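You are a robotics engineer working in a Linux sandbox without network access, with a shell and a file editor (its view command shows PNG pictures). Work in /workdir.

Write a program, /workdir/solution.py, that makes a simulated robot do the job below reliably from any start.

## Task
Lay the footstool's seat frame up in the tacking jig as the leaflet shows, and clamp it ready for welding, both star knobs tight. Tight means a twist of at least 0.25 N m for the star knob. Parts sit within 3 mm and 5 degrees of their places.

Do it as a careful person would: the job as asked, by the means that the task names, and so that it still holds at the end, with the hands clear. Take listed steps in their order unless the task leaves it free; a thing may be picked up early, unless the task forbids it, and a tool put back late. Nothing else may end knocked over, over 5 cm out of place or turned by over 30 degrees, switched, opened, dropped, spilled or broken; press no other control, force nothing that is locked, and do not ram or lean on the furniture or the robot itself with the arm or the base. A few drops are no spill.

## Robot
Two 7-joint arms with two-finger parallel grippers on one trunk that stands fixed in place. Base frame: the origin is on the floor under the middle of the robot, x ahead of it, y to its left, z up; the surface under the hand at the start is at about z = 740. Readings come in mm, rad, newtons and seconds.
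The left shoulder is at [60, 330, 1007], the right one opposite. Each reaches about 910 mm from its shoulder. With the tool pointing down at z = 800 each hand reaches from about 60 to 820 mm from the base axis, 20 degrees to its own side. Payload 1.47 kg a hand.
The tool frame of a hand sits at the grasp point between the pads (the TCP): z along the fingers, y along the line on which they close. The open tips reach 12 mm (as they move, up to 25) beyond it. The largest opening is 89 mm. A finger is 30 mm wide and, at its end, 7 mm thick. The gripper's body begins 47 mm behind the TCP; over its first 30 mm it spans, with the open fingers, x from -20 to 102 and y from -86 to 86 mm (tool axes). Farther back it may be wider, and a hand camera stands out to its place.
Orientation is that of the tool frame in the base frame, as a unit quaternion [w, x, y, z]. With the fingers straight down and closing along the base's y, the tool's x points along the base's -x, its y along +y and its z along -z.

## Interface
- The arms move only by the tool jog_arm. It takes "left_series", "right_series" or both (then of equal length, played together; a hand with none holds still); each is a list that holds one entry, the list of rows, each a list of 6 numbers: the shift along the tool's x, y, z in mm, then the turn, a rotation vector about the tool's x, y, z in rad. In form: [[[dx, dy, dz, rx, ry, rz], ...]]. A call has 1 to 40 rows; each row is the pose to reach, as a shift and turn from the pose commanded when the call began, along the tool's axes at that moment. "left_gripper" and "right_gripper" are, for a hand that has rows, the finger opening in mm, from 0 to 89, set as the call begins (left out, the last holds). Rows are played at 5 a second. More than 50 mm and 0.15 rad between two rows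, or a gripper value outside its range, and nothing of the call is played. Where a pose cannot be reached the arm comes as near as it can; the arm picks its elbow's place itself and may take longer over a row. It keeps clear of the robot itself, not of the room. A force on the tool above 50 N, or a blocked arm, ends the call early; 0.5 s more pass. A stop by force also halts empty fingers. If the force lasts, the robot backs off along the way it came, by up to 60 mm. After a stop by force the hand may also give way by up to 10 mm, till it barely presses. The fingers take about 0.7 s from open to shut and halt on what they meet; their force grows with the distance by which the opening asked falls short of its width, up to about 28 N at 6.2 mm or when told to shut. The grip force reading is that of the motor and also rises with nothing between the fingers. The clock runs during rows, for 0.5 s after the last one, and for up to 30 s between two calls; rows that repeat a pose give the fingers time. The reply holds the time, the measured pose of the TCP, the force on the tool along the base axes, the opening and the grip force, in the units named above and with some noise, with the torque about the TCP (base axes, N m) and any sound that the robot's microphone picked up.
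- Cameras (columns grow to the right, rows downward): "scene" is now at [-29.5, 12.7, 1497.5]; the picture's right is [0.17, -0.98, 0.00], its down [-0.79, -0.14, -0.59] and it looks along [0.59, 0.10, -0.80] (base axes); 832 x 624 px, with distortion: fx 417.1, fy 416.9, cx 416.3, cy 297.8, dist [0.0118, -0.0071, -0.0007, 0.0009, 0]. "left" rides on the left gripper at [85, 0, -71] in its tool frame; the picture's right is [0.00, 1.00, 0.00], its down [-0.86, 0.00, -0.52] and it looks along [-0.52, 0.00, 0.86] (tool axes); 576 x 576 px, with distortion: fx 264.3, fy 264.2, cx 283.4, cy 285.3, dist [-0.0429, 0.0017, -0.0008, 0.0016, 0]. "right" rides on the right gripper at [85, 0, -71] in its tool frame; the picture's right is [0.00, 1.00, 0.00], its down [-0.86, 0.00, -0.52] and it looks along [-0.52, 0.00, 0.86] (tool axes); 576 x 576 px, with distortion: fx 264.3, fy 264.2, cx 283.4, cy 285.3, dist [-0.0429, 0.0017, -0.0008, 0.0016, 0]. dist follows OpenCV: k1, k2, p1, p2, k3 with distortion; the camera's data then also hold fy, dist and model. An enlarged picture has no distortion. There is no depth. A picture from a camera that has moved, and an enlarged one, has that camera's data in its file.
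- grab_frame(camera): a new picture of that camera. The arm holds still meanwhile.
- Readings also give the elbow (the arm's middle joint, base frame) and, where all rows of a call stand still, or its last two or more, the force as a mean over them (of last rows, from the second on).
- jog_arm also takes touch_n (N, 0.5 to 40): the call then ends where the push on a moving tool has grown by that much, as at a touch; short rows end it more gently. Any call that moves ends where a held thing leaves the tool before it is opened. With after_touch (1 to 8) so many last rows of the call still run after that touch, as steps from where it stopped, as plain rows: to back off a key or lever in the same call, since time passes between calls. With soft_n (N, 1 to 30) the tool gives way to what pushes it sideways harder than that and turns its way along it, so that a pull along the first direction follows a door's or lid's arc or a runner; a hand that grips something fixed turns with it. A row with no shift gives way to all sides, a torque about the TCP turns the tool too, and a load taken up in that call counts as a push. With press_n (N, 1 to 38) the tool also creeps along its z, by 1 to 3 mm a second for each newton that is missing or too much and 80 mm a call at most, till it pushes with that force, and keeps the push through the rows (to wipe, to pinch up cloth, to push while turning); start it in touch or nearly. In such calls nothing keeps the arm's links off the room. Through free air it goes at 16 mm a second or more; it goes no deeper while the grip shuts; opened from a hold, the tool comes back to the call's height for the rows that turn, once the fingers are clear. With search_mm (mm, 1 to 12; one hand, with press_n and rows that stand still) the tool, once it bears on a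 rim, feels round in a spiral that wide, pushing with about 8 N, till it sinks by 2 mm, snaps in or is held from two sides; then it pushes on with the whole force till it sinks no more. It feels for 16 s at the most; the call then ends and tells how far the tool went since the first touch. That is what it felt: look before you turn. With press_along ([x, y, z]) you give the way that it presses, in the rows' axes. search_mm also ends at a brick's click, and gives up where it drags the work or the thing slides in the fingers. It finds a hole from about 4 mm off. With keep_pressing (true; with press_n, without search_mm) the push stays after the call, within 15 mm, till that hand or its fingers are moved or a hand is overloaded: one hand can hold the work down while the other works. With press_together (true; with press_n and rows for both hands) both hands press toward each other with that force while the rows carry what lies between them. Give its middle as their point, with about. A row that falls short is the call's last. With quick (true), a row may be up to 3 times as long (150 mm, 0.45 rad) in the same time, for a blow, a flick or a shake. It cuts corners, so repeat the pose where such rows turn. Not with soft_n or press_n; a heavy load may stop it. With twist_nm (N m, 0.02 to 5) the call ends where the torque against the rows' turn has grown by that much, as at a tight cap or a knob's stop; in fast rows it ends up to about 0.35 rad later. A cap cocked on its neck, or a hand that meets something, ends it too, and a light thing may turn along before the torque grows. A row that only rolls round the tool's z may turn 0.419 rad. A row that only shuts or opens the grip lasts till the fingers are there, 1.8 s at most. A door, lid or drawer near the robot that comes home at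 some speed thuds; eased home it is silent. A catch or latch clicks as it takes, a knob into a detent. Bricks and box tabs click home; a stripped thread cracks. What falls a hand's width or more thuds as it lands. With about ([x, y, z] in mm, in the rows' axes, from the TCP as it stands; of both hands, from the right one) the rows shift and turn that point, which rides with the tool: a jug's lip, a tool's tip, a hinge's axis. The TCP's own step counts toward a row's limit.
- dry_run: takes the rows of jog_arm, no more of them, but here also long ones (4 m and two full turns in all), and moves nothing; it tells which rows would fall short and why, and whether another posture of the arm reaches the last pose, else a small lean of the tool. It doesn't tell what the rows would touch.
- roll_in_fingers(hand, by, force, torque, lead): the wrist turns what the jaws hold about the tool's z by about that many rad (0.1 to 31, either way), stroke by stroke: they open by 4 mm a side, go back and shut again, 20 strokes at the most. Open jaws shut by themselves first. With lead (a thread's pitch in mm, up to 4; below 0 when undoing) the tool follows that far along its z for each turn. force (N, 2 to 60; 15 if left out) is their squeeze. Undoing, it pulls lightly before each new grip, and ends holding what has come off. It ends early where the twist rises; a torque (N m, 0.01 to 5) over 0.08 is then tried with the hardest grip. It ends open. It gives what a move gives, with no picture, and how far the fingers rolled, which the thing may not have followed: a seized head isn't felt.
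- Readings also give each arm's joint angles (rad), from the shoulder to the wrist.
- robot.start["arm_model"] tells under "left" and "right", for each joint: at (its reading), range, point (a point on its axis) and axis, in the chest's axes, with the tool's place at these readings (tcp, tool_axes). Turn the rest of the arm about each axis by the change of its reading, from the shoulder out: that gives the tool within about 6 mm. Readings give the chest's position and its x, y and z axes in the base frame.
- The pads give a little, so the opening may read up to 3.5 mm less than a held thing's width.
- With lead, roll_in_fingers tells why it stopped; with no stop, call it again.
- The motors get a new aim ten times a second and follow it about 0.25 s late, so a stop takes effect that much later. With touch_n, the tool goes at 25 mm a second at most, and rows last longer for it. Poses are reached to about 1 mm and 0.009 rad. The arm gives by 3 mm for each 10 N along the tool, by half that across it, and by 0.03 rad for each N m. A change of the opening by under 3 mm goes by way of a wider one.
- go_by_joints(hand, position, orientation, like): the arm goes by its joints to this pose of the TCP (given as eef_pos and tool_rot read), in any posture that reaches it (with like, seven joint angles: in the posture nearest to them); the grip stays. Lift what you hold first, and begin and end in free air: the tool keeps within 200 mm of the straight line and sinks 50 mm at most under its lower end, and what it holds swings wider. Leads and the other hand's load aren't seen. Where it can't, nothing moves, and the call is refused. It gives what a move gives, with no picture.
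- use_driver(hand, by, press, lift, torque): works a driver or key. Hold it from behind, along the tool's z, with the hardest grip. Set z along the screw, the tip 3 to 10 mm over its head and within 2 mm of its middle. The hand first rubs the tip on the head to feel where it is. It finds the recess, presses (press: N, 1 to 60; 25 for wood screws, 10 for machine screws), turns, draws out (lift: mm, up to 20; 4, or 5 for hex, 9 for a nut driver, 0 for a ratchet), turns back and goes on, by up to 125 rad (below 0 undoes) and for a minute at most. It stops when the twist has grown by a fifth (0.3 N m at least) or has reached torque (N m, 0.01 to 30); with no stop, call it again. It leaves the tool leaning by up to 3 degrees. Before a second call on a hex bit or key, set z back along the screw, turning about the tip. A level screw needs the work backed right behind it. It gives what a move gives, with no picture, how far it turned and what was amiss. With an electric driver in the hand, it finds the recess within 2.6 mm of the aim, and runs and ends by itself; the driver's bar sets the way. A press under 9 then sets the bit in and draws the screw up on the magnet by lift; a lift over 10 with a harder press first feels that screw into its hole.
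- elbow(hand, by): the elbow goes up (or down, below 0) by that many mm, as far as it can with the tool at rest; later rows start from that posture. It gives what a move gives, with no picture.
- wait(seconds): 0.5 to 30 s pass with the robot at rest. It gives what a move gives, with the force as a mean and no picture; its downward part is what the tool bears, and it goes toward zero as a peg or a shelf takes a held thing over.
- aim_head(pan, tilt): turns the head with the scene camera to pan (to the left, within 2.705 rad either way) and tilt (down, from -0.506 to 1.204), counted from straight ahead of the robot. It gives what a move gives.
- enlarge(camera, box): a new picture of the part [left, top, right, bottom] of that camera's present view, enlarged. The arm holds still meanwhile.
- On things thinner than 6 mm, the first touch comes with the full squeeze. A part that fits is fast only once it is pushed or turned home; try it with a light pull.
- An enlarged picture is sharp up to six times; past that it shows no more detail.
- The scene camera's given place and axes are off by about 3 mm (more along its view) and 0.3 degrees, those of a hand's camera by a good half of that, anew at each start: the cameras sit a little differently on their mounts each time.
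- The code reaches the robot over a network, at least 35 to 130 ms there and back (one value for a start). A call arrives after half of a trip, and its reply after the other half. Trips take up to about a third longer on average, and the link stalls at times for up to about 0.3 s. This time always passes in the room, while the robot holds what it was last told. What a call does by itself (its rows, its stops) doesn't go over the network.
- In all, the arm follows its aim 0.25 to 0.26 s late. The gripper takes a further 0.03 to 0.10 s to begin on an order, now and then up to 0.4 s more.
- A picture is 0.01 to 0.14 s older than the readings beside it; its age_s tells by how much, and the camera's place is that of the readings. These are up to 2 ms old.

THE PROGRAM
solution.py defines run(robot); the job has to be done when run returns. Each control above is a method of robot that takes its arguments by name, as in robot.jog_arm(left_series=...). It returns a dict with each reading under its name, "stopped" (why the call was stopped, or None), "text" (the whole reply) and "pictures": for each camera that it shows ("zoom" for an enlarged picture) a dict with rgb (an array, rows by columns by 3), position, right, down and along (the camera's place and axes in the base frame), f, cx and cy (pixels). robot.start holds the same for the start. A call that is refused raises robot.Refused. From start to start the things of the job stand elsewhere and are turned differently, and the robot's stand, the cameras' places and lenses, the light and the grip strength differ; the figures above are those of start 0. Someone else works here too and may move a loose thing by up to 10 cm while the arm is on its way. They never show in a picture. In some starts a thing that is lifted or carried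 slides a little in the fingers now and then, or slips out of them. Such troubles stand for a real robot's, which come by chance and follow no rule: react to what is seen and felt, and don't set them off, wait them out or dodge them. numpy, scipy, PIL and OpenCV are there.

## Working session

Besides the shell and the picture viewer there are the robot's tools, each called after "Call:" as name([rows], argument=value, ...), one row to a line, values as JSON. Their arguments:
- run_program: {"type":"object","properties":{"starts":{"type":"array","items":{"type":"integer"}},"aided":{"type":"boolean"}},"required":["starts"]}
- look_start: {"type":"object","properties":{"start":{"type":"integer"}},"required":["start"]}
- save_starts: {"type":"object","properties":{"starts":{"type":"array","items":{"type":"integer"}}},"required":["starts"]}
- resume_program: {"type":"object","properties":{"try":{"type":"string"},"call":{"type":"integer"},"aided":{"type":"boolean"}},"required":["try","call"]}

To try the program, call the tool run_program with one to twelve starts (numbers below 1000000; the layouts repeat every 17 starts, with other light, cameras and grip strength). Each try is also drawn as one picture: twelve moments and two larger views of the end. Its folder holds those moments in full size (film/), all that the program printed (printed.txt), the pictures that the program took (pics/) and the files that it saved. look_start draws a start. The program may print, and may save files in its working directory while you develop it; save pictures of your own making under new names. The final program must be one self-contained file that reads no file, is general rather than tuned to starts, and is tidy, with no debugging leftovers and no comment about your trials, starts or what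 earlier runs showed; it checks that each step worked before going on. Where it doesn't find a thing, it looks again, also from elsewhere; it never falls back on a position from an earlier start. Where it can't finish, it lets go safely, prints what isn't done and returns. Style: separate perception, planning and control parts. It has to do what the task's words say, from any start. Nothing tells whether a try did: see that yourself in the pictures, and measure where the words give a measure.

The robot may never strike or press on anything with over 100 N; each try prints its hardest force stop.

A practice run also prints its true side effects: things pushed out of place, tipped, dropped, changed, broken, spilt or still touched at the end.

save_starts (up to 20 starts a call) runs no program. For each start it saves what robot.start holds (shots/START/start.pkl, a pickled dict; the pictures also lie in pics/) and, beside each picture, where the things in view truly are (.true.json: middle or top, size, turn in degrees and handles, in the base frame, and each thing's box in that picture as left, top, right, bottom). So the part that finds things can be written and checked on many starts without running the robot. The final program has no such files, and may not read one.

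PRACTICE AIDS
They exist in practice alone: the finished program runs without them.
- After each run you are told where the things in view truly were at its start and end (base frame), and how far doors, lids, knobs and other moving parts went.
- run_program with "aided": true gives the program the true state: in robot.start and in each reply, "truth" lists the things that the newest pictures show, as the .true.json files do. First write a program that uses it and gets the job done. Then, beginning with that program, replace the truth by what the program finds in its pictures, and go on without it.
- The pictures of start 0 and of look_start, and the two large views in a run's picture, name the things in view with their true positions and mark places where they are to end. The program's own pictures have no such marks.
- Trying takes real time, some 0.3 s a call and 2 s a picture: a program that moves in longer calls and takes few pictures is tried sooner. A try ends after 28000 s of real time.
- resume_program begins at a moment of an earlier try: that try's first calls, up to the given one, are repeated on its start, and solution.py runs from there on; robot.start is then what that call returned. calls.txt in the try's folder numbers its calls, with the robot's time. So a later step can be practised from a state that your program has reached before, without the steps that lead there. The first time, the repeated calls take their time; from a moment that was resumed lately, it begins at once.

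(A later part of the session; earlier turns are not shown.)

View /workdir/dev/scenes0.png

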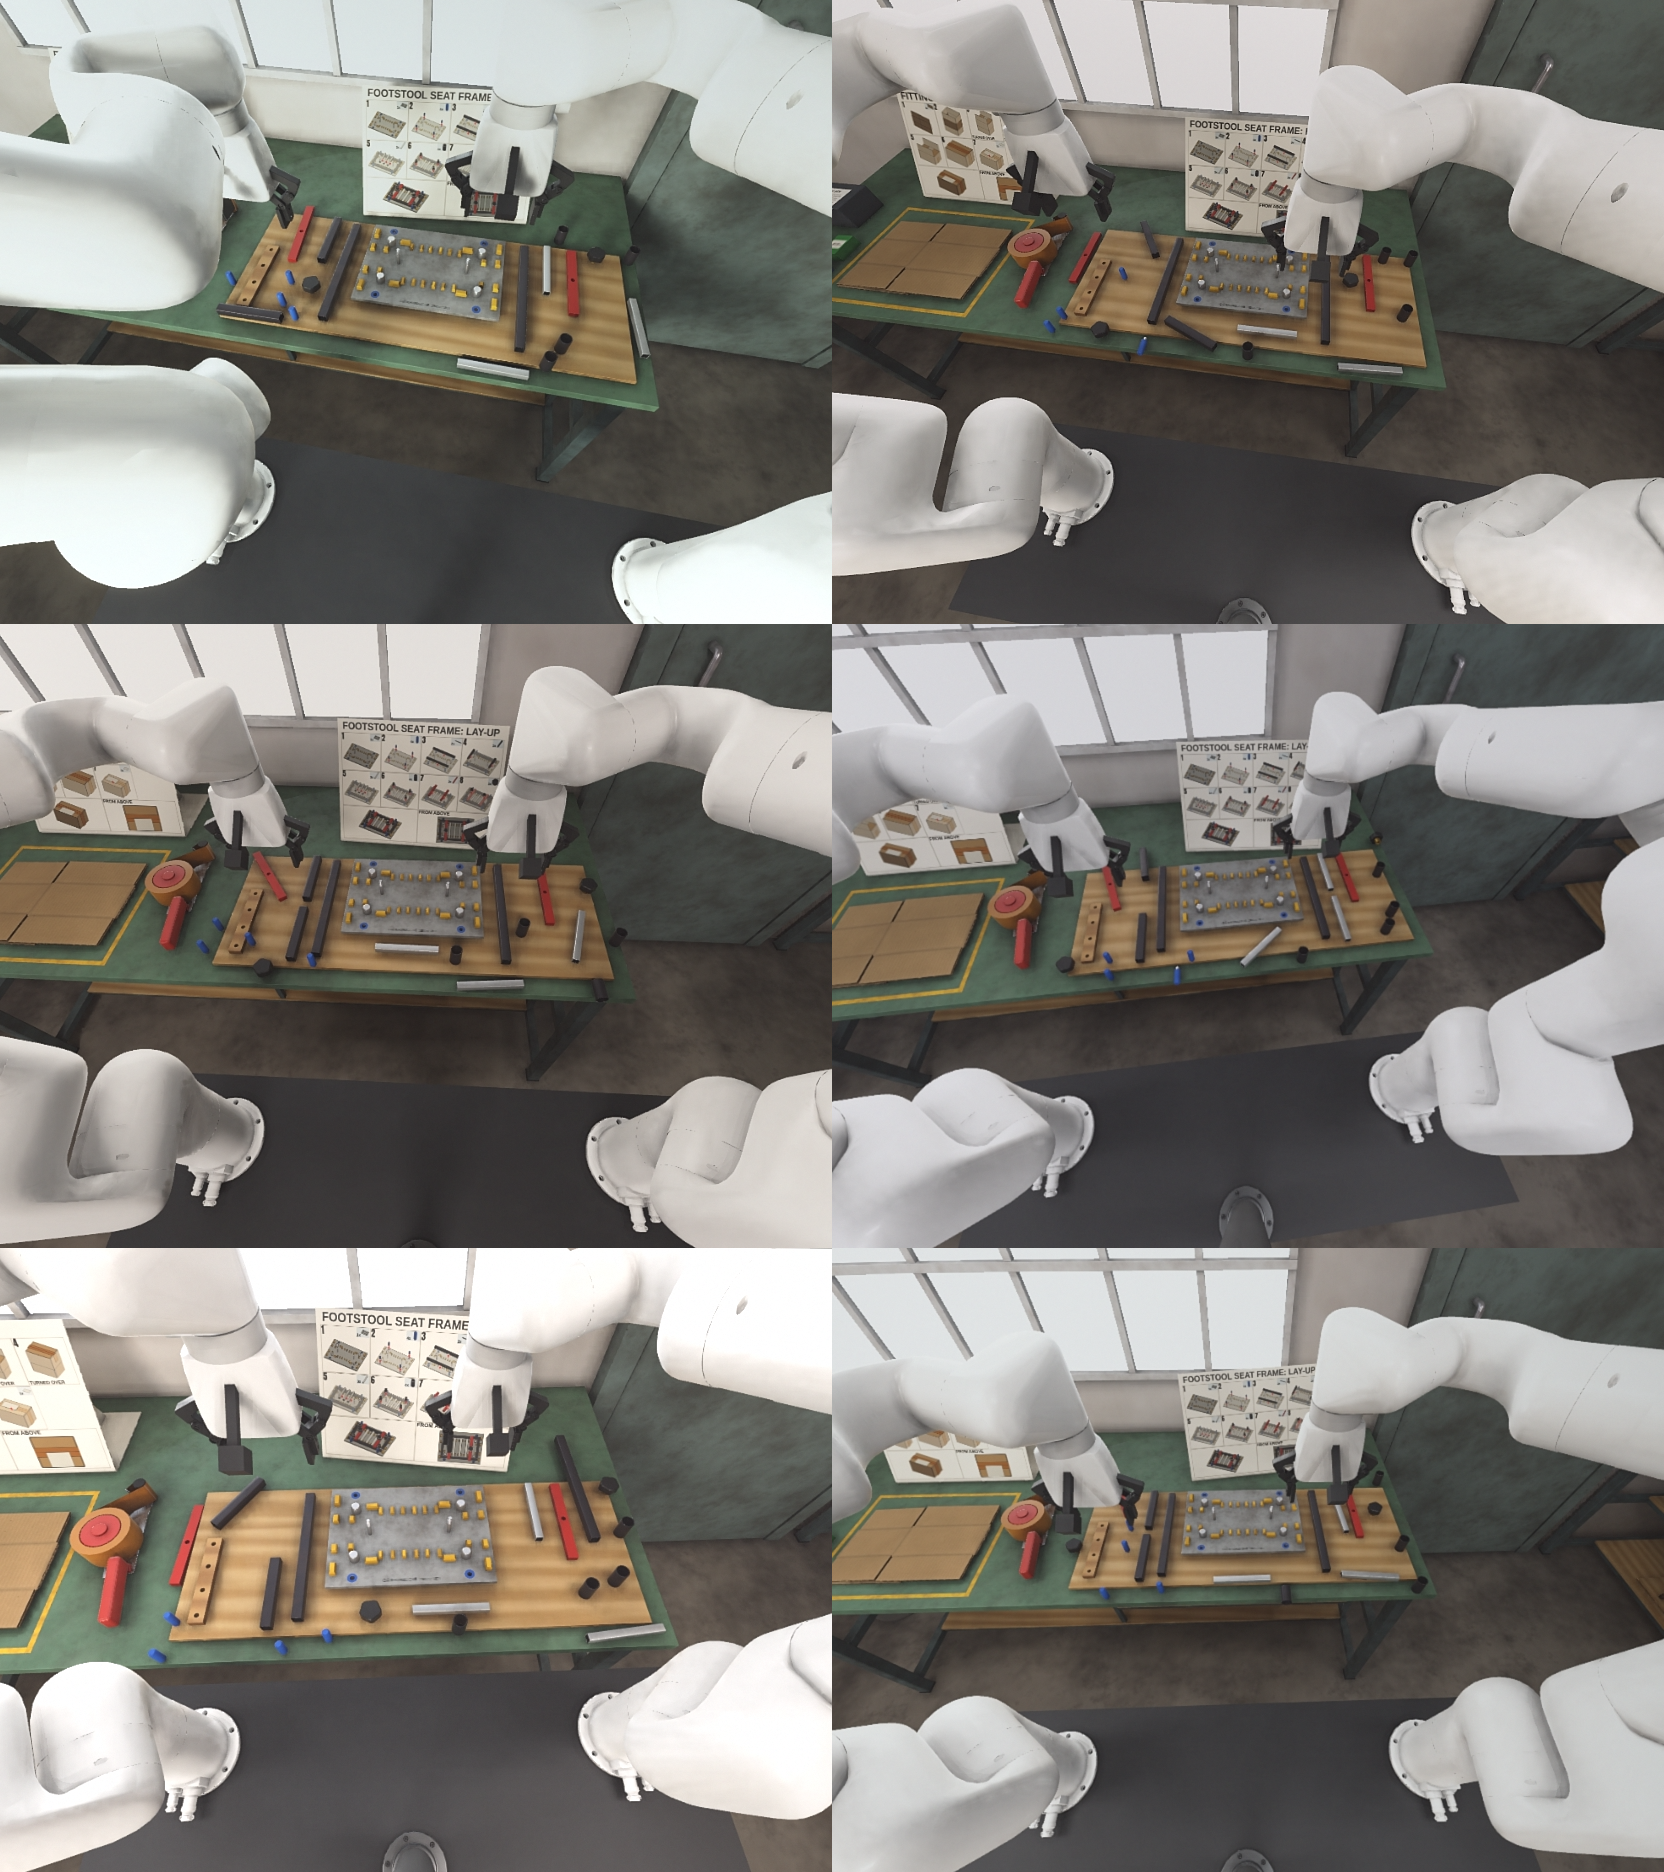

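View /workdir/dev/scenes6.png

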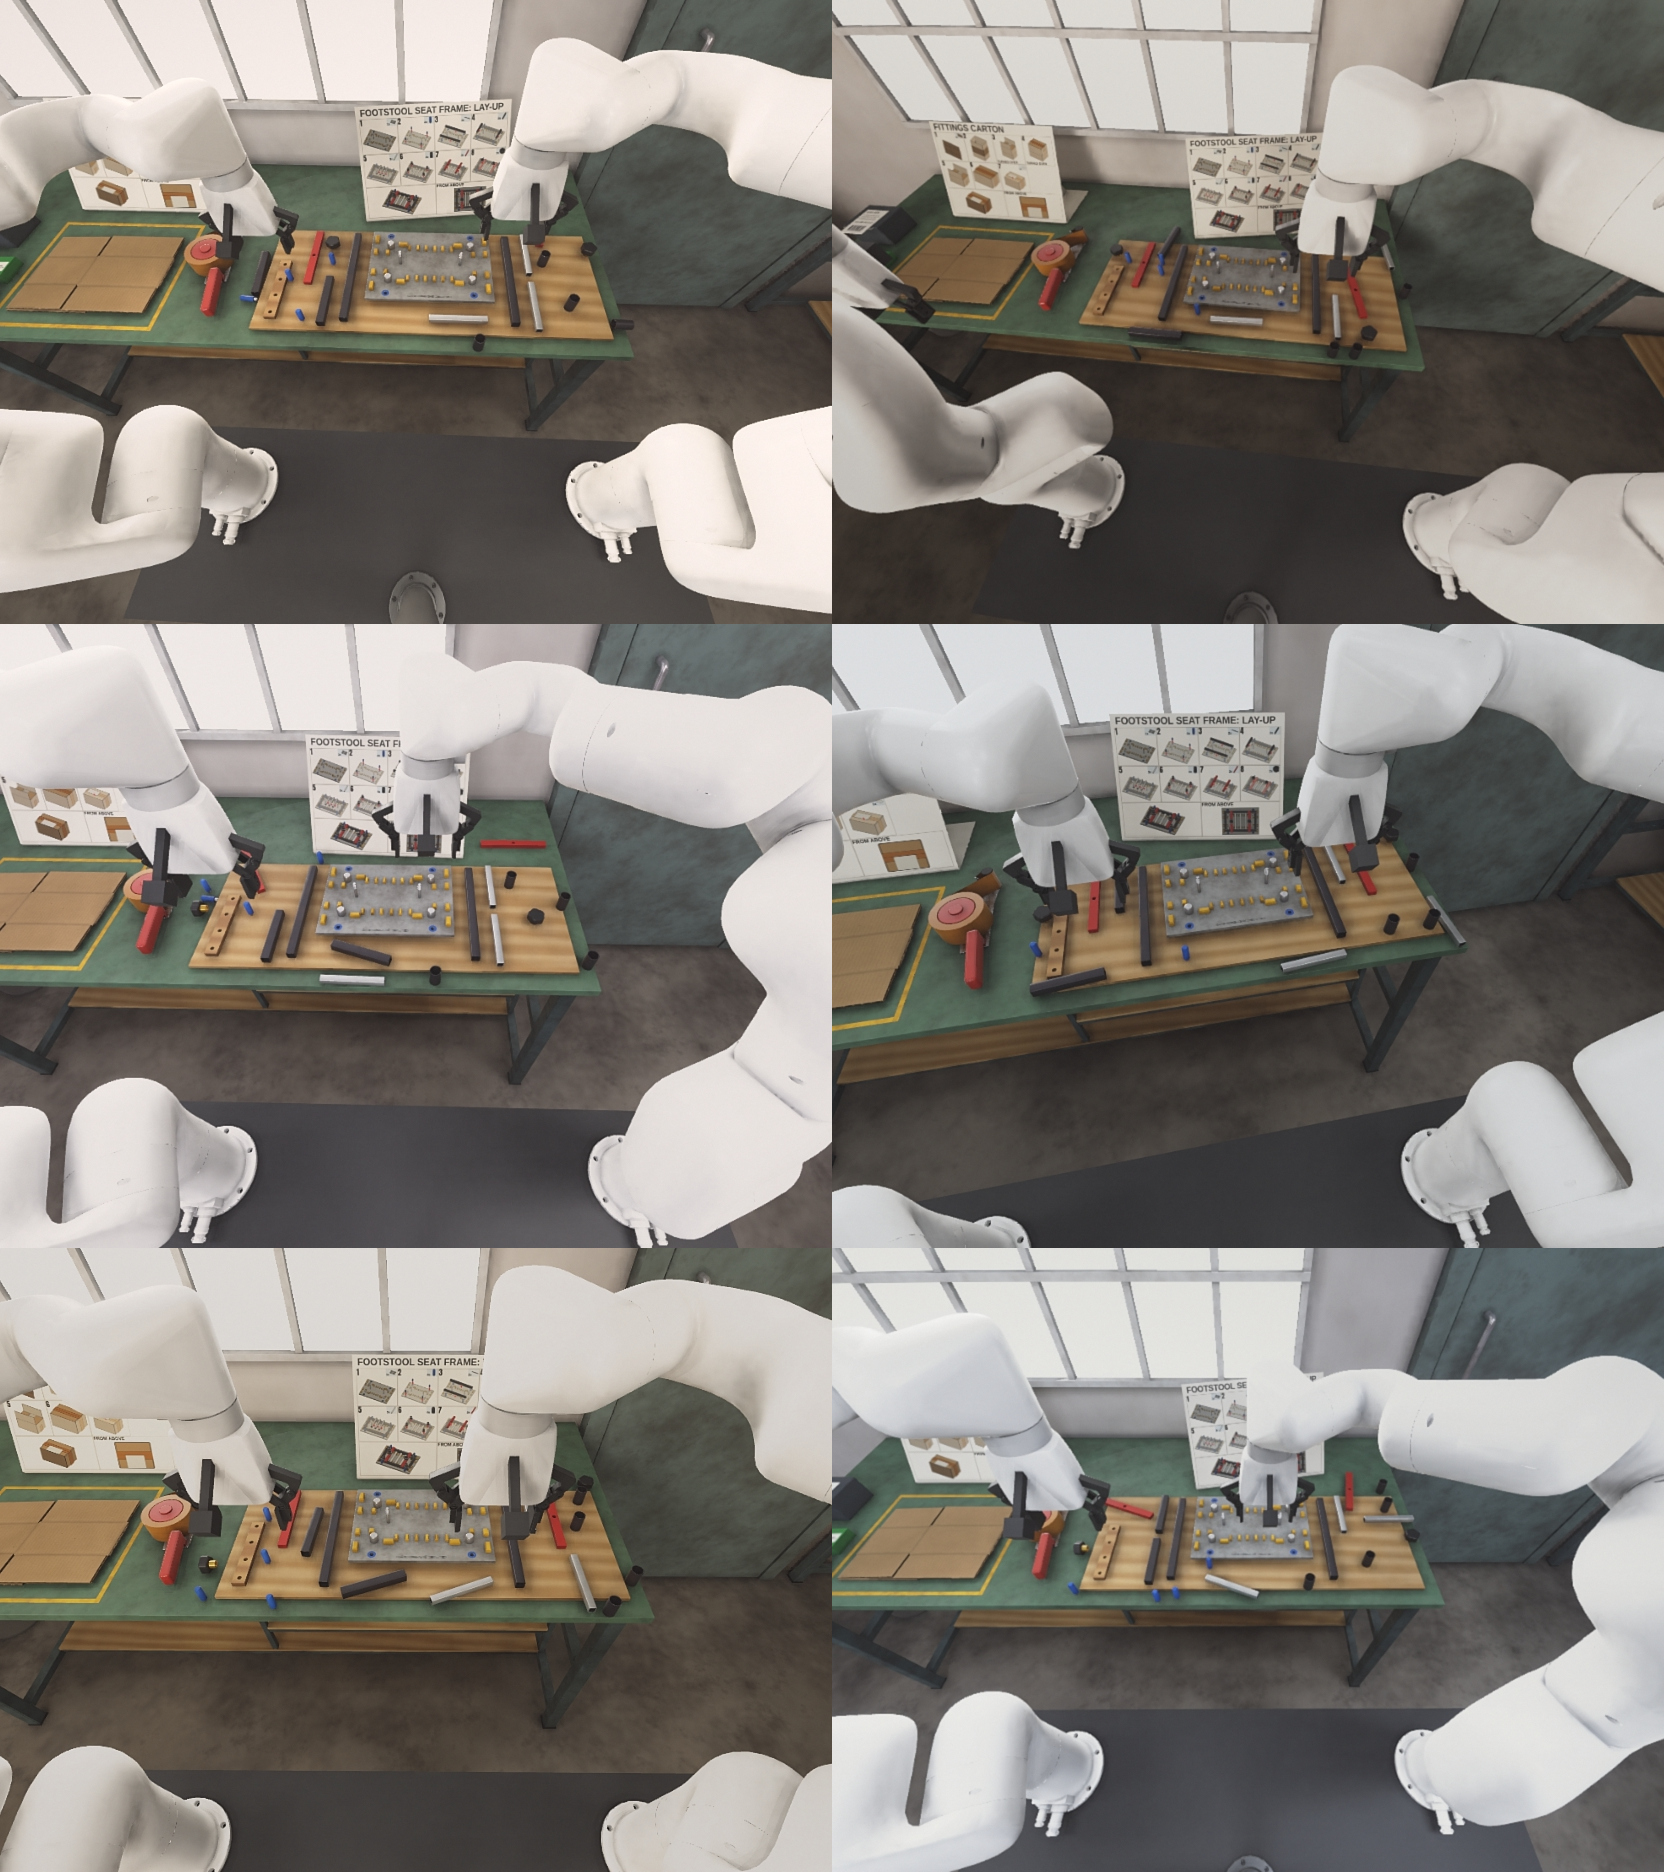

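View /workdir/dev/scenes12.png

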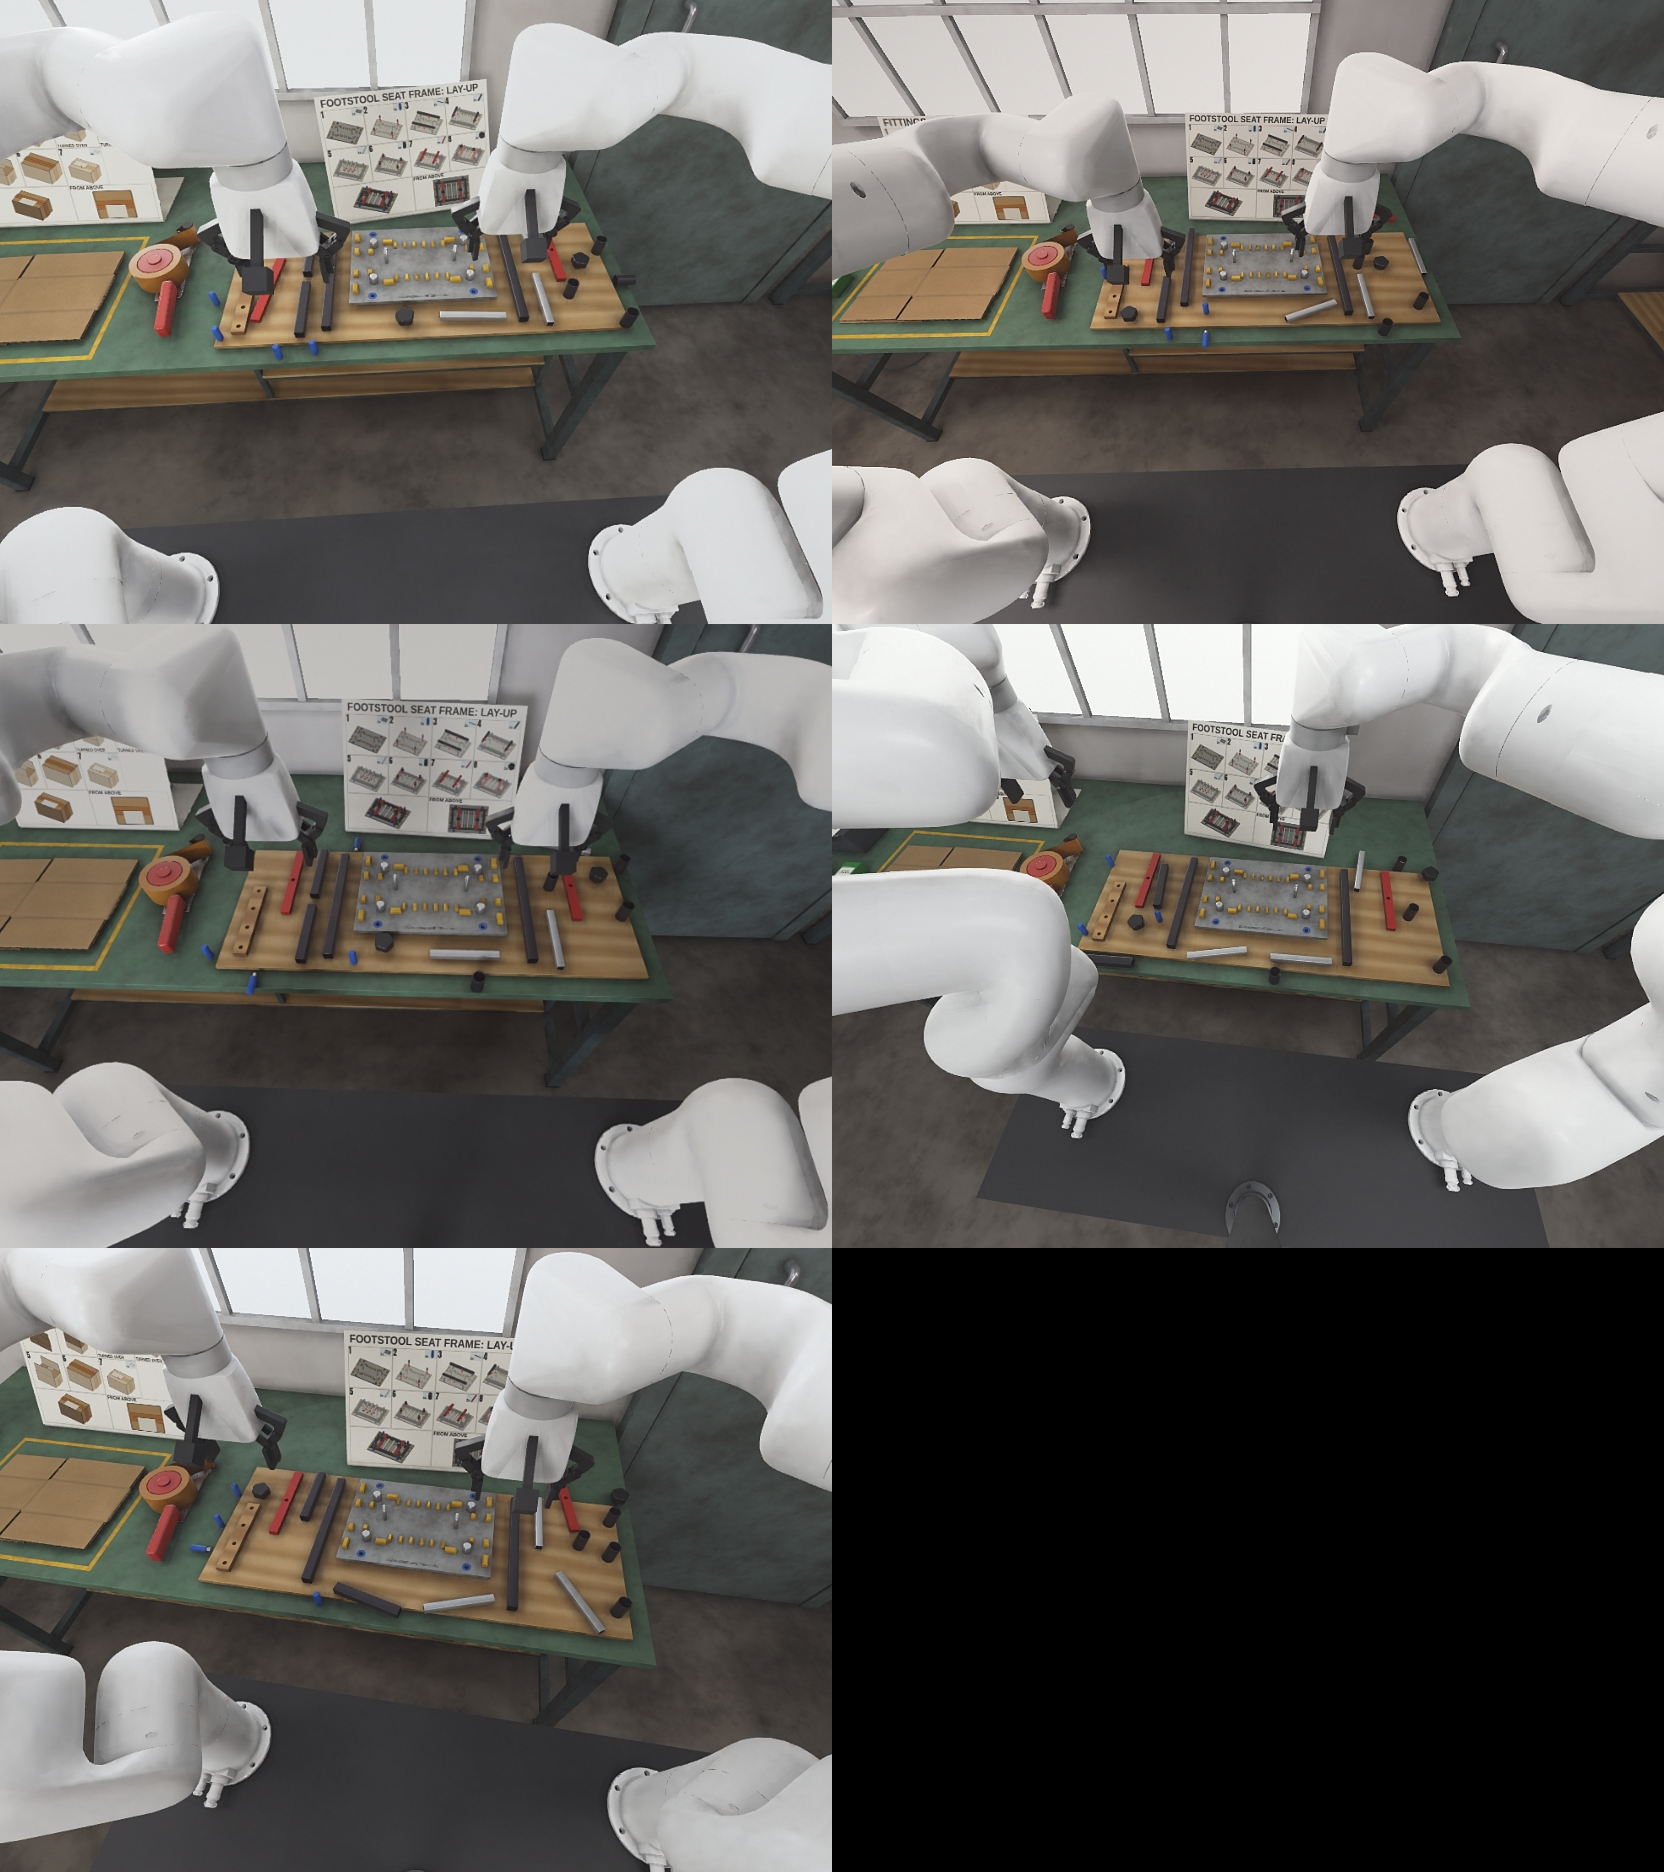

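```bash
cd /workdir; cat > dev/truth.py <<'E'
import json,sys
def load(s):
    out=[]
    for c in ('scene','right','left'):
        for t in json.load(open(f'/workdir/shots/{s}/pics/000_{c}.true.json'))['things']:
            if not any(o['name']==t['name'] and o['centre']==t['centre'] for o in out): out.append(t)
    return sorted(out,key=lambda t:t['name'])
if __name__=='__main__':
    for s in sys.argv[1:]:
        print('start',s, ' | '.join(f"{t['name'].split()[0][:4]}{t['name'].split()[-1][:3]} {int(t['centre'][0])},{int(t['centre'][1])},{int(t['centre'][2])} y{int(t['yaw'])}"+(f" t{t['tilt']}" if t['tilt'] else '') for t in load(s)))
E
python3 dev/truth.py 0 1 2 3 4 5 6 7 8 9 10 11 12 13 14 15 16; python3 -c "
import sys; sys.path.insert(0,'dev')
from truth import *
print({(t['name'],tuple(t['size']),tuple(t.keys())) for s in range(17) for t in load(s)})"
cat > solution.py <<'E'
import numpy as np
from PIL import Image
def run(robot):
    def save(r,n):
        for c,p in r['pictures'].items():
            print(n,c,p['rgb'].shape,{k:v for k,v in p.items() if k!='rgb'})
    for t in robot.start.get('truth',[]): print(t)
    r=robot.enlarge(camera='scene',box=[270,80,460,225]); save(r,'leaf')
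    r=robot.enlarge(camera='scene',box=[275,100,370,170]); save(r,'leaf')
    r=robot.enlarge(camera='scene',box=[360,95,455,165]); save(r,'leaf')
    r=robot.enlarge(camera='scene',box=[275,150,370,220]); save(r,'leaf')
    r=robot.enlarge(camera='scene',box=[360,150,455,220]); save(r,'leaf')
    r=robot.enlarge(camera='scene',box=[320,215,490,325]); save(r,'jig')
    print(r['text'])
E
```

```text
start 0 bluepin 438,390,772 y119 | bluepin 408,352,772 y75 | bluepin 498,394,772 y-63 | bluepin 479,528,762 y-130 | longtub 555,295,760 y0 | longtub 555,-115,760 y0 | redbar 652,426,756 y-175 | redbar 615,-225,756 y0 | rounsoc 754,-202,761 y53 | rounsoc 437,-197,771 y99 | rounsoc 715,-362,761 y40 | shortub 400,450,760 y-89 | shortub 639,348,760 y0 | thintub 523,-359,747 y-176 | thintub 639,-168,757 y0 | thintub 369,-66,747 y89 t90
start 1 bluepin 403,507,772 y-107 | bluepin 357,302,747 y90 t90 | bluepin 542,405,772 y-141 | bluepin 369,526,762 y-74 | longtub 555,295,760 y0 | longtub 555,-115,760 y0 | redbar 610,543,746 y1 | redbar 615,-225,756 y0 | rounsoc 369,58,761 y-82 | rounsoc 698,-337,771 y36 | rounsoc 701,-269,771 y3 | shortub 398,197,760 y65 | shortub 688,382,760 y-149 | thintub 368,-214,747 y94 t90 | thintub 715,-163,757 y175 | thintub 427,20,757 y-90
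start 2 bluepin 440,392,772 y108 | bluepin 393,247,772 y154 | bluepin 483,482,762 y-159 | bluepin 422,495,762 y126 | longtub 555,245,760 y0 | longtub 555,-165,760 y0 | redbar 646,411,756 y36 | redbar 615,-275,756 y0 | rounsoc 421,-57,771 y-39 | rounsoc 499,-207,771 y88 | rounsoc 361,-352,752 y90 t91 | shortub 471,298,760 y0 | shortub 639,298,760 y0 | thintub 365,-129,747 y-85 | thintub 492,-333,757 y-16 | thintub 440,49,757 y-91
start 3 bluepin 371,266,762 y149 | bluepin 411,270,772 y126 | bluepin 393,74,772 y-163 | bluepin 360,111,747 y88 t90 | longtub 566,149,760 y0 | longtub 555,-265,760 y0 | redbar 659,295,756 y-163 | redbar 615,-375,756 y0 | rounsoc 421,-423,771 y-121 | rounsoc 371,-194,761 y93 | rounsoc 473,-455,771 y176 | shortub 471,198,760 y0 | shortub 732,205,759 y7 t7 | thintub 471,-318,757 y0 | thintub 639,-318,757 y0 | thintub 408,-99,757 y-49
start 4 bluepin 232,139,762 y-42 | bluepin 269,409,772 y-166 | bluepin 214,216,762 y-145 | bluepin 208,423,762 y-100 | longtub 405,195,760 y0 | longtub 552,-370,760 y3 | redbar 443,434,746 y-2 | redbar 465,-325,756 y0 | rounsoc 432,-435,771 y113 | rounsoc 241,-91,771 y-159 | rounsoc 324,-394,771 y43 | shortub 321,248,760 y0 | shortub 532,343,760 y-34 | thintub 223,-387,747 y96 | thintub 489,-268,757 y0 | thintub 277,-80,757 y-90
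start 5 bluepin 546,293,772 y114 | bluepin 618,295,772 y129 | bluepin 426,192,762 y-149 | bluepin 414,322,762 y115 | longtub 605,195,760 y0 | longtub 605,-215,760 y0 | redbar 754,351,756 y-156 | redbar 665,-325,756 y0 | rounsoc 416,-432,761 y-26 | rounsoc 799,-430,761 y111 | rounsoc 403,-108,752 y88 t91 | shortub 521,248,760 y0 | shortub 689,248,760 y0 | thintub 448,-320,757 y84 | thintub 661,-286,757 y4 | thintub 447,-4,757 y-89
start 6 bluepin 534,349,772 y79 | bluepin 477,446,747 y174 t90 | bluepin 593,249,772 y-140 | bluepin 416,295,772 y-178 | longtub 555,195,760 y0 | longtub 555,-215,760 y0 | redbar 615,305,756 y0 | redbar 760,-329,753 y-12 t4 | rounsoc 363,-125,761 y-8 | rounsoc 613,-309,771 y59 | rounsoc 474,-353,771 y112 | shortub 471,248,760 y0 | shortub 558,437,750 y5 | thintub 471,-268,757 y0 | thintub 639,-268,757 y0 | thintub 427,-80,757 y-90
start 7 bluepin 628,338,772 y18 | bluepin 669,451,772 y-162 | bluepin 496,203,772 y-66 | bluepin 669,347,772 y-115 | longtub 605,295,760 y0 | longtub 605,-115,760 y0 | redbar 665,405,756 y0 | redbar 617,-227,756 y-171 | rounsoc 811,-251,761 y-46 | rounsoc 417,-209,761 y-167 | rounsoc 626,-365,761 y-177 | shortub 425,303,750 y-90 | shortub 763,349,760 y171 | thintub 521,-168,757 y0 | thintub 776,-337,757 y-179 t8 | thintub 480,96,757 y92
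start 8 bluepin 642,542,747 y172 t90 | bluepin 671,556,762 y2 | bluepin 780,283,762 y16 | bluepin 589,420,772 y132 | longtub 605,295,760 y0 | longtub 605,-115,760 y0 | redbar 742,460,756 y-150 | redbar 868,-251,746 y90 | rounsoc 628,-337,771 y58 | rounsoc 464,-364,761 y6 | rounsoc 699,-218,771 y-88 | shortub 521,348,760 y0 | shortub 476,140,760 y72 | thintub 521,-168,757 y0 | thintub 689,-168,757 y0 | thintub 412,153,747 y-91
start 9 bluepin 778,306,772 y83 | bluepin 516,14,772 y141 | bluepin 578,311,772 y-70 | bluepin 732,271,772 y-90 | longtub 655,95,760 y0 | longtub 655,-315,760 y0 | redbar 715,205,756 y0 | redbar 715,-425,756 y0 | rounsoc 516,-424,771 y58 | rounsoc 701,-553,761 y-178 | rounsoc 845,-455,761 y166 | shortub 498,245,760 y97 | shortub 739,148,760 y0 | thintub 524,-557,747 y4 | thintub 739,-368,757 y0 | thintub 469,-242,747 y-84 t90
start 10 bluepin 487,441,762 y-180 | bluepin 707,353,772 y96 | bluepin 469,293,762 y134 | bluepin 578,327,772 y-112 | longtub 655,195,760 y0 | longtub 655,-215,760 y0 | redbar 715,305,756 y0 | redbar 715,-325,756 y0 | rounsoc 778,-398,771 y-35 | rounsoc 463,-390,761 y-41 | rounsoc 539,-458,761 y-165 | shortub 517,90,760 y-70 | shortub 667,242,760 y176 | thintub 526,-347,757 y-177 | thintub 739,-268,757 y0 | thintub 503,-93,757 y112
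start 11 bluepin 433,426,762 y-57 | bluepin 501,99,772 y-112 | bluepin 412,221,762 y41 | bluepin 420,175,762 y-179 | longtub 605,195,760 y0 | longtub 605,-215,760 y0 | redbar 718,363,756 y67 | redbar 792,-315,754 y169 t5 | rounsoc 802,-415,761 y111 | rounsoc 711,-404,771 y-33 | rounsoc 515,-309,771 y18 | shortub 521,248,760 y0 | shortub 689,248,760 y0 | thintub 668,-404,757 y91 | thintub 689,-268,757 y0 | thintub 442,41,757 y68
start 12 bluepin 604,389,762 y2 | bluepin 504,357,772 y-57 | bluepin 460,235,762 y-153 | bluepin 467,166,762 y-136 | longtub 655,145,760 y0 | longtub 655,-265,760 y0 | redbar 636,280,756 y-10 | redbar 715,-375,756 y0 | rounsoc 713,-485,771 y137 | rounsoc 618,-518,752 y-180 t91 | rounsoc 583,-381,771 y107 | shortub 571,198,760 y0 | shortub 739,198,760 y0 | thintub 571,-318,757 y0 | thintub 756,-325,757 y-171 | thintub 531,-160,757 y-94
start 13 bluepin 460,173,762 y-91 | bluepin 456,88,747 y90 t90 | bluepin 526,88,772 y-140 | bluepin 648,361,772 y37 | longtub 691,146,760 y1 | longtub 655,-265,760 y0 | redbar 715,255,756 y0 | redbar 915,-396,746 y71 | rounsoc 540,-448,771 y108 | rounsoc 470,-344,761 y-179 | rounsoc 738,-358,771 y44 | shortub 571,198,760 y0 | shortub 739,198,760 y0 | thintub 571,-318,757 y0 | thintub 718,-500,747 y178 | thintub 525,-173,757 y111
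start 14 bluepin 404,141,772 y109 | bluepin 415,437,762 y37 | bluepin 748,175,747 y-91 t90 | bluepin 356,337,747 y90 t91 | longtub 555,195,760 y0 | longtub 555,-215,760 y0 | redbar 615,305,756 y0 | redbar 615,-325,756 y0 | rounsoc 684,-456,761 y-137 | rounsoc 537,-422,771 y171 | rounsoc 617,-279,771 y-133 | shortub 471,248,760 y0 | shortub 639,248,760 y0 | thintub 471,-268,757 y0 | thintub 754,-331,747 y-106 | thintub 427,-80,757 y-90
start 15 bluepin 326,507,762 y-10 | bluepin 602,468,772 y153 | bluepin 380,460,772 y21 | bluepin 437,290,772 y107 | longtub 505,245,760 y0 | longtub 505,-165,760 y0 | redbar 565,355,756 y0 | redbar 565,-275,756 y0 | rounsoc 381,-371,771 y-106 | rounsoc 317,-3,761 y-48 | rounsoc 686,-317,761 y164 | shortub 316,395,750 y-88 t90 | shortub 545,314,760 y6 | thintub 366,-60,757 y91 | thintub 655,-208,757 y171 | thintub 361,134,757 y103
start 16 bluepin 415,550,747 y2 t90 | bluepin 480,529,762 y-16 | bluepin 326,259,762 y-85 | bluepin 574,528,762 y-166 | longtub 505,295,760 y0 | longtub 505,-115,760 y0 | redbar 565,405,756 y0 | redbar 668,-230,756 y10 | rounsoc 615,-323,771 y-13 | rounsoc 542,-253,771 y-112 | rounsoc 520,-312,771 y-15 | shortub 341,165,760 y-105 | shortub 589,348,760 y0 | thintub 401,-243,757 y33 | thintub 589,-168,757 y0 | thintub 361,-13,757 y-72
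{('blue stop pin', (14.0, 14.0, 44.0), ('name', 'centre', 'size', 'yaw', 'tilt', 'foot_top_z')), ('short tube', (139.0, 20.0, 20.0), ('name', 'centre', 'size', 'yaw', 'tilt', 'foot_top_z', 'box')), ('thin tube', (139.0, 15.0, 15.0), ('name', 'centre', 'size', 'yaw', 'tilt', 'foot_top_z', 'box')), ('round leg socket', (25.0, 25.0, 42.0), ('name', 'centre', 'size', 'yaw', 'tilt', 'foot_top_z', 'box')), ('blue stop pin', (14.0, 14.0, 44.0), ('name', 'centre', 'size', 'yaw', 'tilt', 'foot_top_z', 'box')), ('round leg socket', (25.0, 25.0, 42.0), ('name', 'centre', 'size', 'yaw', 'tilt', 'foot_top_z')), ('long tube', (280.0, 20.0, 20.0), ('name', 'centre', 'size', 'yaw', 'tilt', 'foot_top_z', 'box')), ('thin tube', (139.0, 15.0, 15.0), ('name', 'centre', 'size', 'yaw', 'tilt', 'foot_top_z')), ('red clamp bar', (184.0, 20.0, 12.0), ('name', 'centre', 'size', 'yaw', 'tilt', 'foot_top_z', 'box'))}
```

Call:
run_program(starts=[9], aided=true)

```text
start 9: the program ran to its end; ended at 1 s after 6 calls; force stops 0; side effects: none; picture: runs/002_start9/film.png
truly, at the start (base frame, mm): blue stop pin middle [778.0, 306.0, 772.0], turned 83.0 degrees; blue stop pin middle [516.0, 14.0, 772.0], turned 141.0 degrees; blue stop pin middle [578.0, 311.0, 772.0], turned -70.0 degrees; blue stop pin middle [732.0, 271.0, 772.0], turned -90.0 degrees; long tube middle [655.0, 95.0, 760.0], turned 0.0 degrees; short tube middle [498.0, 245.0, 760.0], turned 97.0 degrees; red clamp bar middle [715.0, 205.0, 756.0], turned 0.0 degrees; long tube middle [655.0, -315.0, 760.0], turned 0.0 degrees; short tube middle [739.0, 148.0, 760.0], turned 0.0 degrees; red clamp bar middle [715.0, -425.0, 756.0], turned 0.0 degrees; thin tube middle [524.0, -557.0, 747.0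], turned 4.0 degrees; thin tube middle [739.0, -368.0, 757.0], turned 0.0 degrees; thin tube middle [469.0, -242.0, 747.0], turned -84.0 degrees; round leg socket middle [516.0, -424.0, 771.0], turned 58.0 degrees; round leg socket middle [701.0, -553.0, 761.0], turned -178.0 degrees; round leg socket middle [845.0, -455.0, 761.0], turned 166.0 degrees
truly, at the end (base frame, mm): blue stop pin middle [778.0, 306.0, 772.0], turned 83.0 degrees; blue stop pin middle [516.0, 14.0, 772.0], turned 141.0 degrees; blue stop pin middle [578.0, 311.0, 772.0], turned -70.0 degrees; blue stop pin middle [732.0, 271.0, 772.0], turned -90.0 degrees; long tube middle [655.0, 95.0, 760.0], turned 0.0 degrees; short tube middle [498.0, 245.0, 760.0], turned 97.0 degrees; red clamp bar middle [715.0, 205.0, 756.0], turned 0.0 degrees; long tube middle [655.0, -315.0, 760.0], turned 0.0 degrees; short tube middle [739.0, 148.0, 760.0], turned 0.0 degrees; red clamp bar middle [715.0, -425.0, 756.0], turned 0.0 degrees; thin tube middle [524.0, -557.0, 747.0], turned 4.0 degrees; thin tube middle [739.0, -368.0, 757.0], turned 0.0 degrees; thin tube middle [469.0, -242.0, 747.0], turned -84.0 degrees; round leg socket middle [516.0, -424.0, 771.0], turned 58.0 degrees; round leg socket middle [701.0, -553.0, 761.0], turned -178.0 degrees; round leg socket middle [845.0, -455.0, 761.0], turned 166.0 degrees
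tilt': 0, 'foot_top_z': [750.0, 762.0]}
{'name': 'thin tube', 'centre': [524.0, -557.0, 747.0], 'size': [139.0, 15.0, 15.0], 'yaw': 4.0, 'tilt': 0, 'foot_top_z': [740.0, 755.0]}
{'name': 'thin tube', 'centre': [739.0, -368.0, 757.0], 'size': [139.0, 15.0, 15.0], 'yaw': 0.0, 'tilt': 0, 'foot_top_z': [750.0, 765.0]}
{'name': 'thin tube', 'centre': [469.0, -242.0, 747.0], 'size': [139.0, 15.0, 15.0], 'yaw': -84.0, 'tilt': 90, 'foot_top_z': [740.0, 755.0]}
{'name': 'round leg socket', 'centre': [516.0, -424.0, 771.0], 'size': [25.0, 25.0, 42.0], 'yaw': 58.0, 'tilt': 0, 'foot_top_z': [750.0, 792.0]}
{'name': 'round leg socket', 'centre': [701.0, -553.0, 761.0], 'size': [25.0, 25.0, 42.0], 'yaw': -178.0, 'tilt': 0, 'foot_top_z': [740.0, 782.0]}
{'name': 'round leg socket', 'centre': [845.0, -455.0, 761.0], 'size': [25.0, 25.0, 42.0], 'yaw': 166.0, 'tilt': 0, 'foot_top_z': [740.0, 782.0]}
leaf zoom (627, 832, 3) {'position': array([ -26.3,  -14.1, 1502.2]), 'right': array([-0.184 , -0.9829,  0.    ]), 'down': array([-0.7526,  0.1409, -0.6432]), 'along': array([ 0.6322, -0.1183, -0.7657]), 'f': 1939.4, 'cx': 638.6, 'cy': 943.1, 'age_s': 0.105}
leaf zoom (627, 832, 3) {'position': array([ -26.3,  -14.1, 1502.2]), 'right': array([-0.184 , -0.9829,  0.    ]), 'down': array([-0.7526,  0.1409, -0.6432]), 'along': array([ 0.6322, -0.1184, -0.7657]), 'f': 3915.1, 'cx': 1237.2, 'cy': 1738.0, 'age_s': 0.102}
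leaf zoom (627, 832, 3) {'position': array([ -26.3,  -14.1, 1502.2]), 'right': array([-0.184 , -0.9829,  0.    ]), 'down': array([-0.7526,  0.1409, -0.6432]), 'along': array([ 0.6322, -0.1184, -0.7657]), 'f': 3918.6, 'cx': 493.5, 'cy': 1782.8, 'age_s': 0.088}
leaf zoom (627, 832, 3) {'position': array([ -26.3,  -14.1, 1502.2]), 'right': array([-0.184 , -0.9829,  0.    ]), 'down': array([-0.7526,  0.1409, -0.6432]), 'along': array([ 0.6322, -0.1184, -0.7657]), 'f': 3911.6, 'cx': 1236.9, 'cy': 1300.4, 'age_s': 0.108}
leaf zoom (627, 832, 3) {'position': array([ -26.3,  -14.1, 1502.2]), 'right': array([-0.184 , -0.9829,  0.    ]), 'down': array([-0.7526,  0.1409, -0.6432]), 'along': array([ 0.6322, -0.1184, -0.7657]), 'f': 3915.1, 'cx': 493.0, 'cy': 1301.7, 'age_s': 0.115}
jig zoom (627, 832, 3) {'position': array([ -26.3,  -14.1, 1502.2]), 'right': array([-0.184 , -0.9829,  0.    ]), 'down': array([-0.7526,  0.1409, -0.6432]), 'along': array([ 0.6322, -0.1184, -0.7657]), 'f': 2186.5, 'cx': 471.6, 'cy': 449.6, 'age_s': 0.101}
4.90 times; it has an f, cx and cy of its own
```

```bash
cd /workdir; ls -R runs/002_start9; cat runs/002_start9/calls.txt; cd runs/002_start9/pics; python3 -c "
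import cv2,glob,numpy as np
f=sorted(glob.glob('*zoom*.png'));print(f)
i=[cv2.imread(x) for x in f]
cv2.imwrite('/workdir/dev/leaf.png',np.vstack([np.hstack(i[1:3]),np.hstack(i[3:5])]))
cv2.imwrite('/workdir/dev/jig.png',i[5])
"
```

```text
runs/002_start9:
calls.txt
film
film.png
pics
printed.txt
solution.py

runs/002_start9/film:
00_0s.png
01_0s.png
02_0s.png
03_0s.png
04_0s.png
05_0s.png
06_1s.png
07_1s.png
08_1s.png
09_1s.png
10_1s.png
11_1s.png

runs/002_start9/pics:
000_left.json
000_left.png
000_right.json
000_right.png
000_scene.json
000_scene.png
001_zoom.json
001_zoom.png
002_zoom.json
002_zoom.png
003_zoom.json
003_zoom.png
004_zoom.json
004_zoom.png
005_zoom.json
005_zoom.png
006_zoom.json
006_zoom.png
1 0.1 s enlarge
2 0.2 s enlarge
3 0.3 s enlarge
4 0.5 s enlarge
5 0.6 s enlarge
6 0.7 s enlarge
['001_zoom.png', '002_zoom.png', '003_zoom.png', '004_zoom.png', '005_zoom.png', '006_zoom.png']
```

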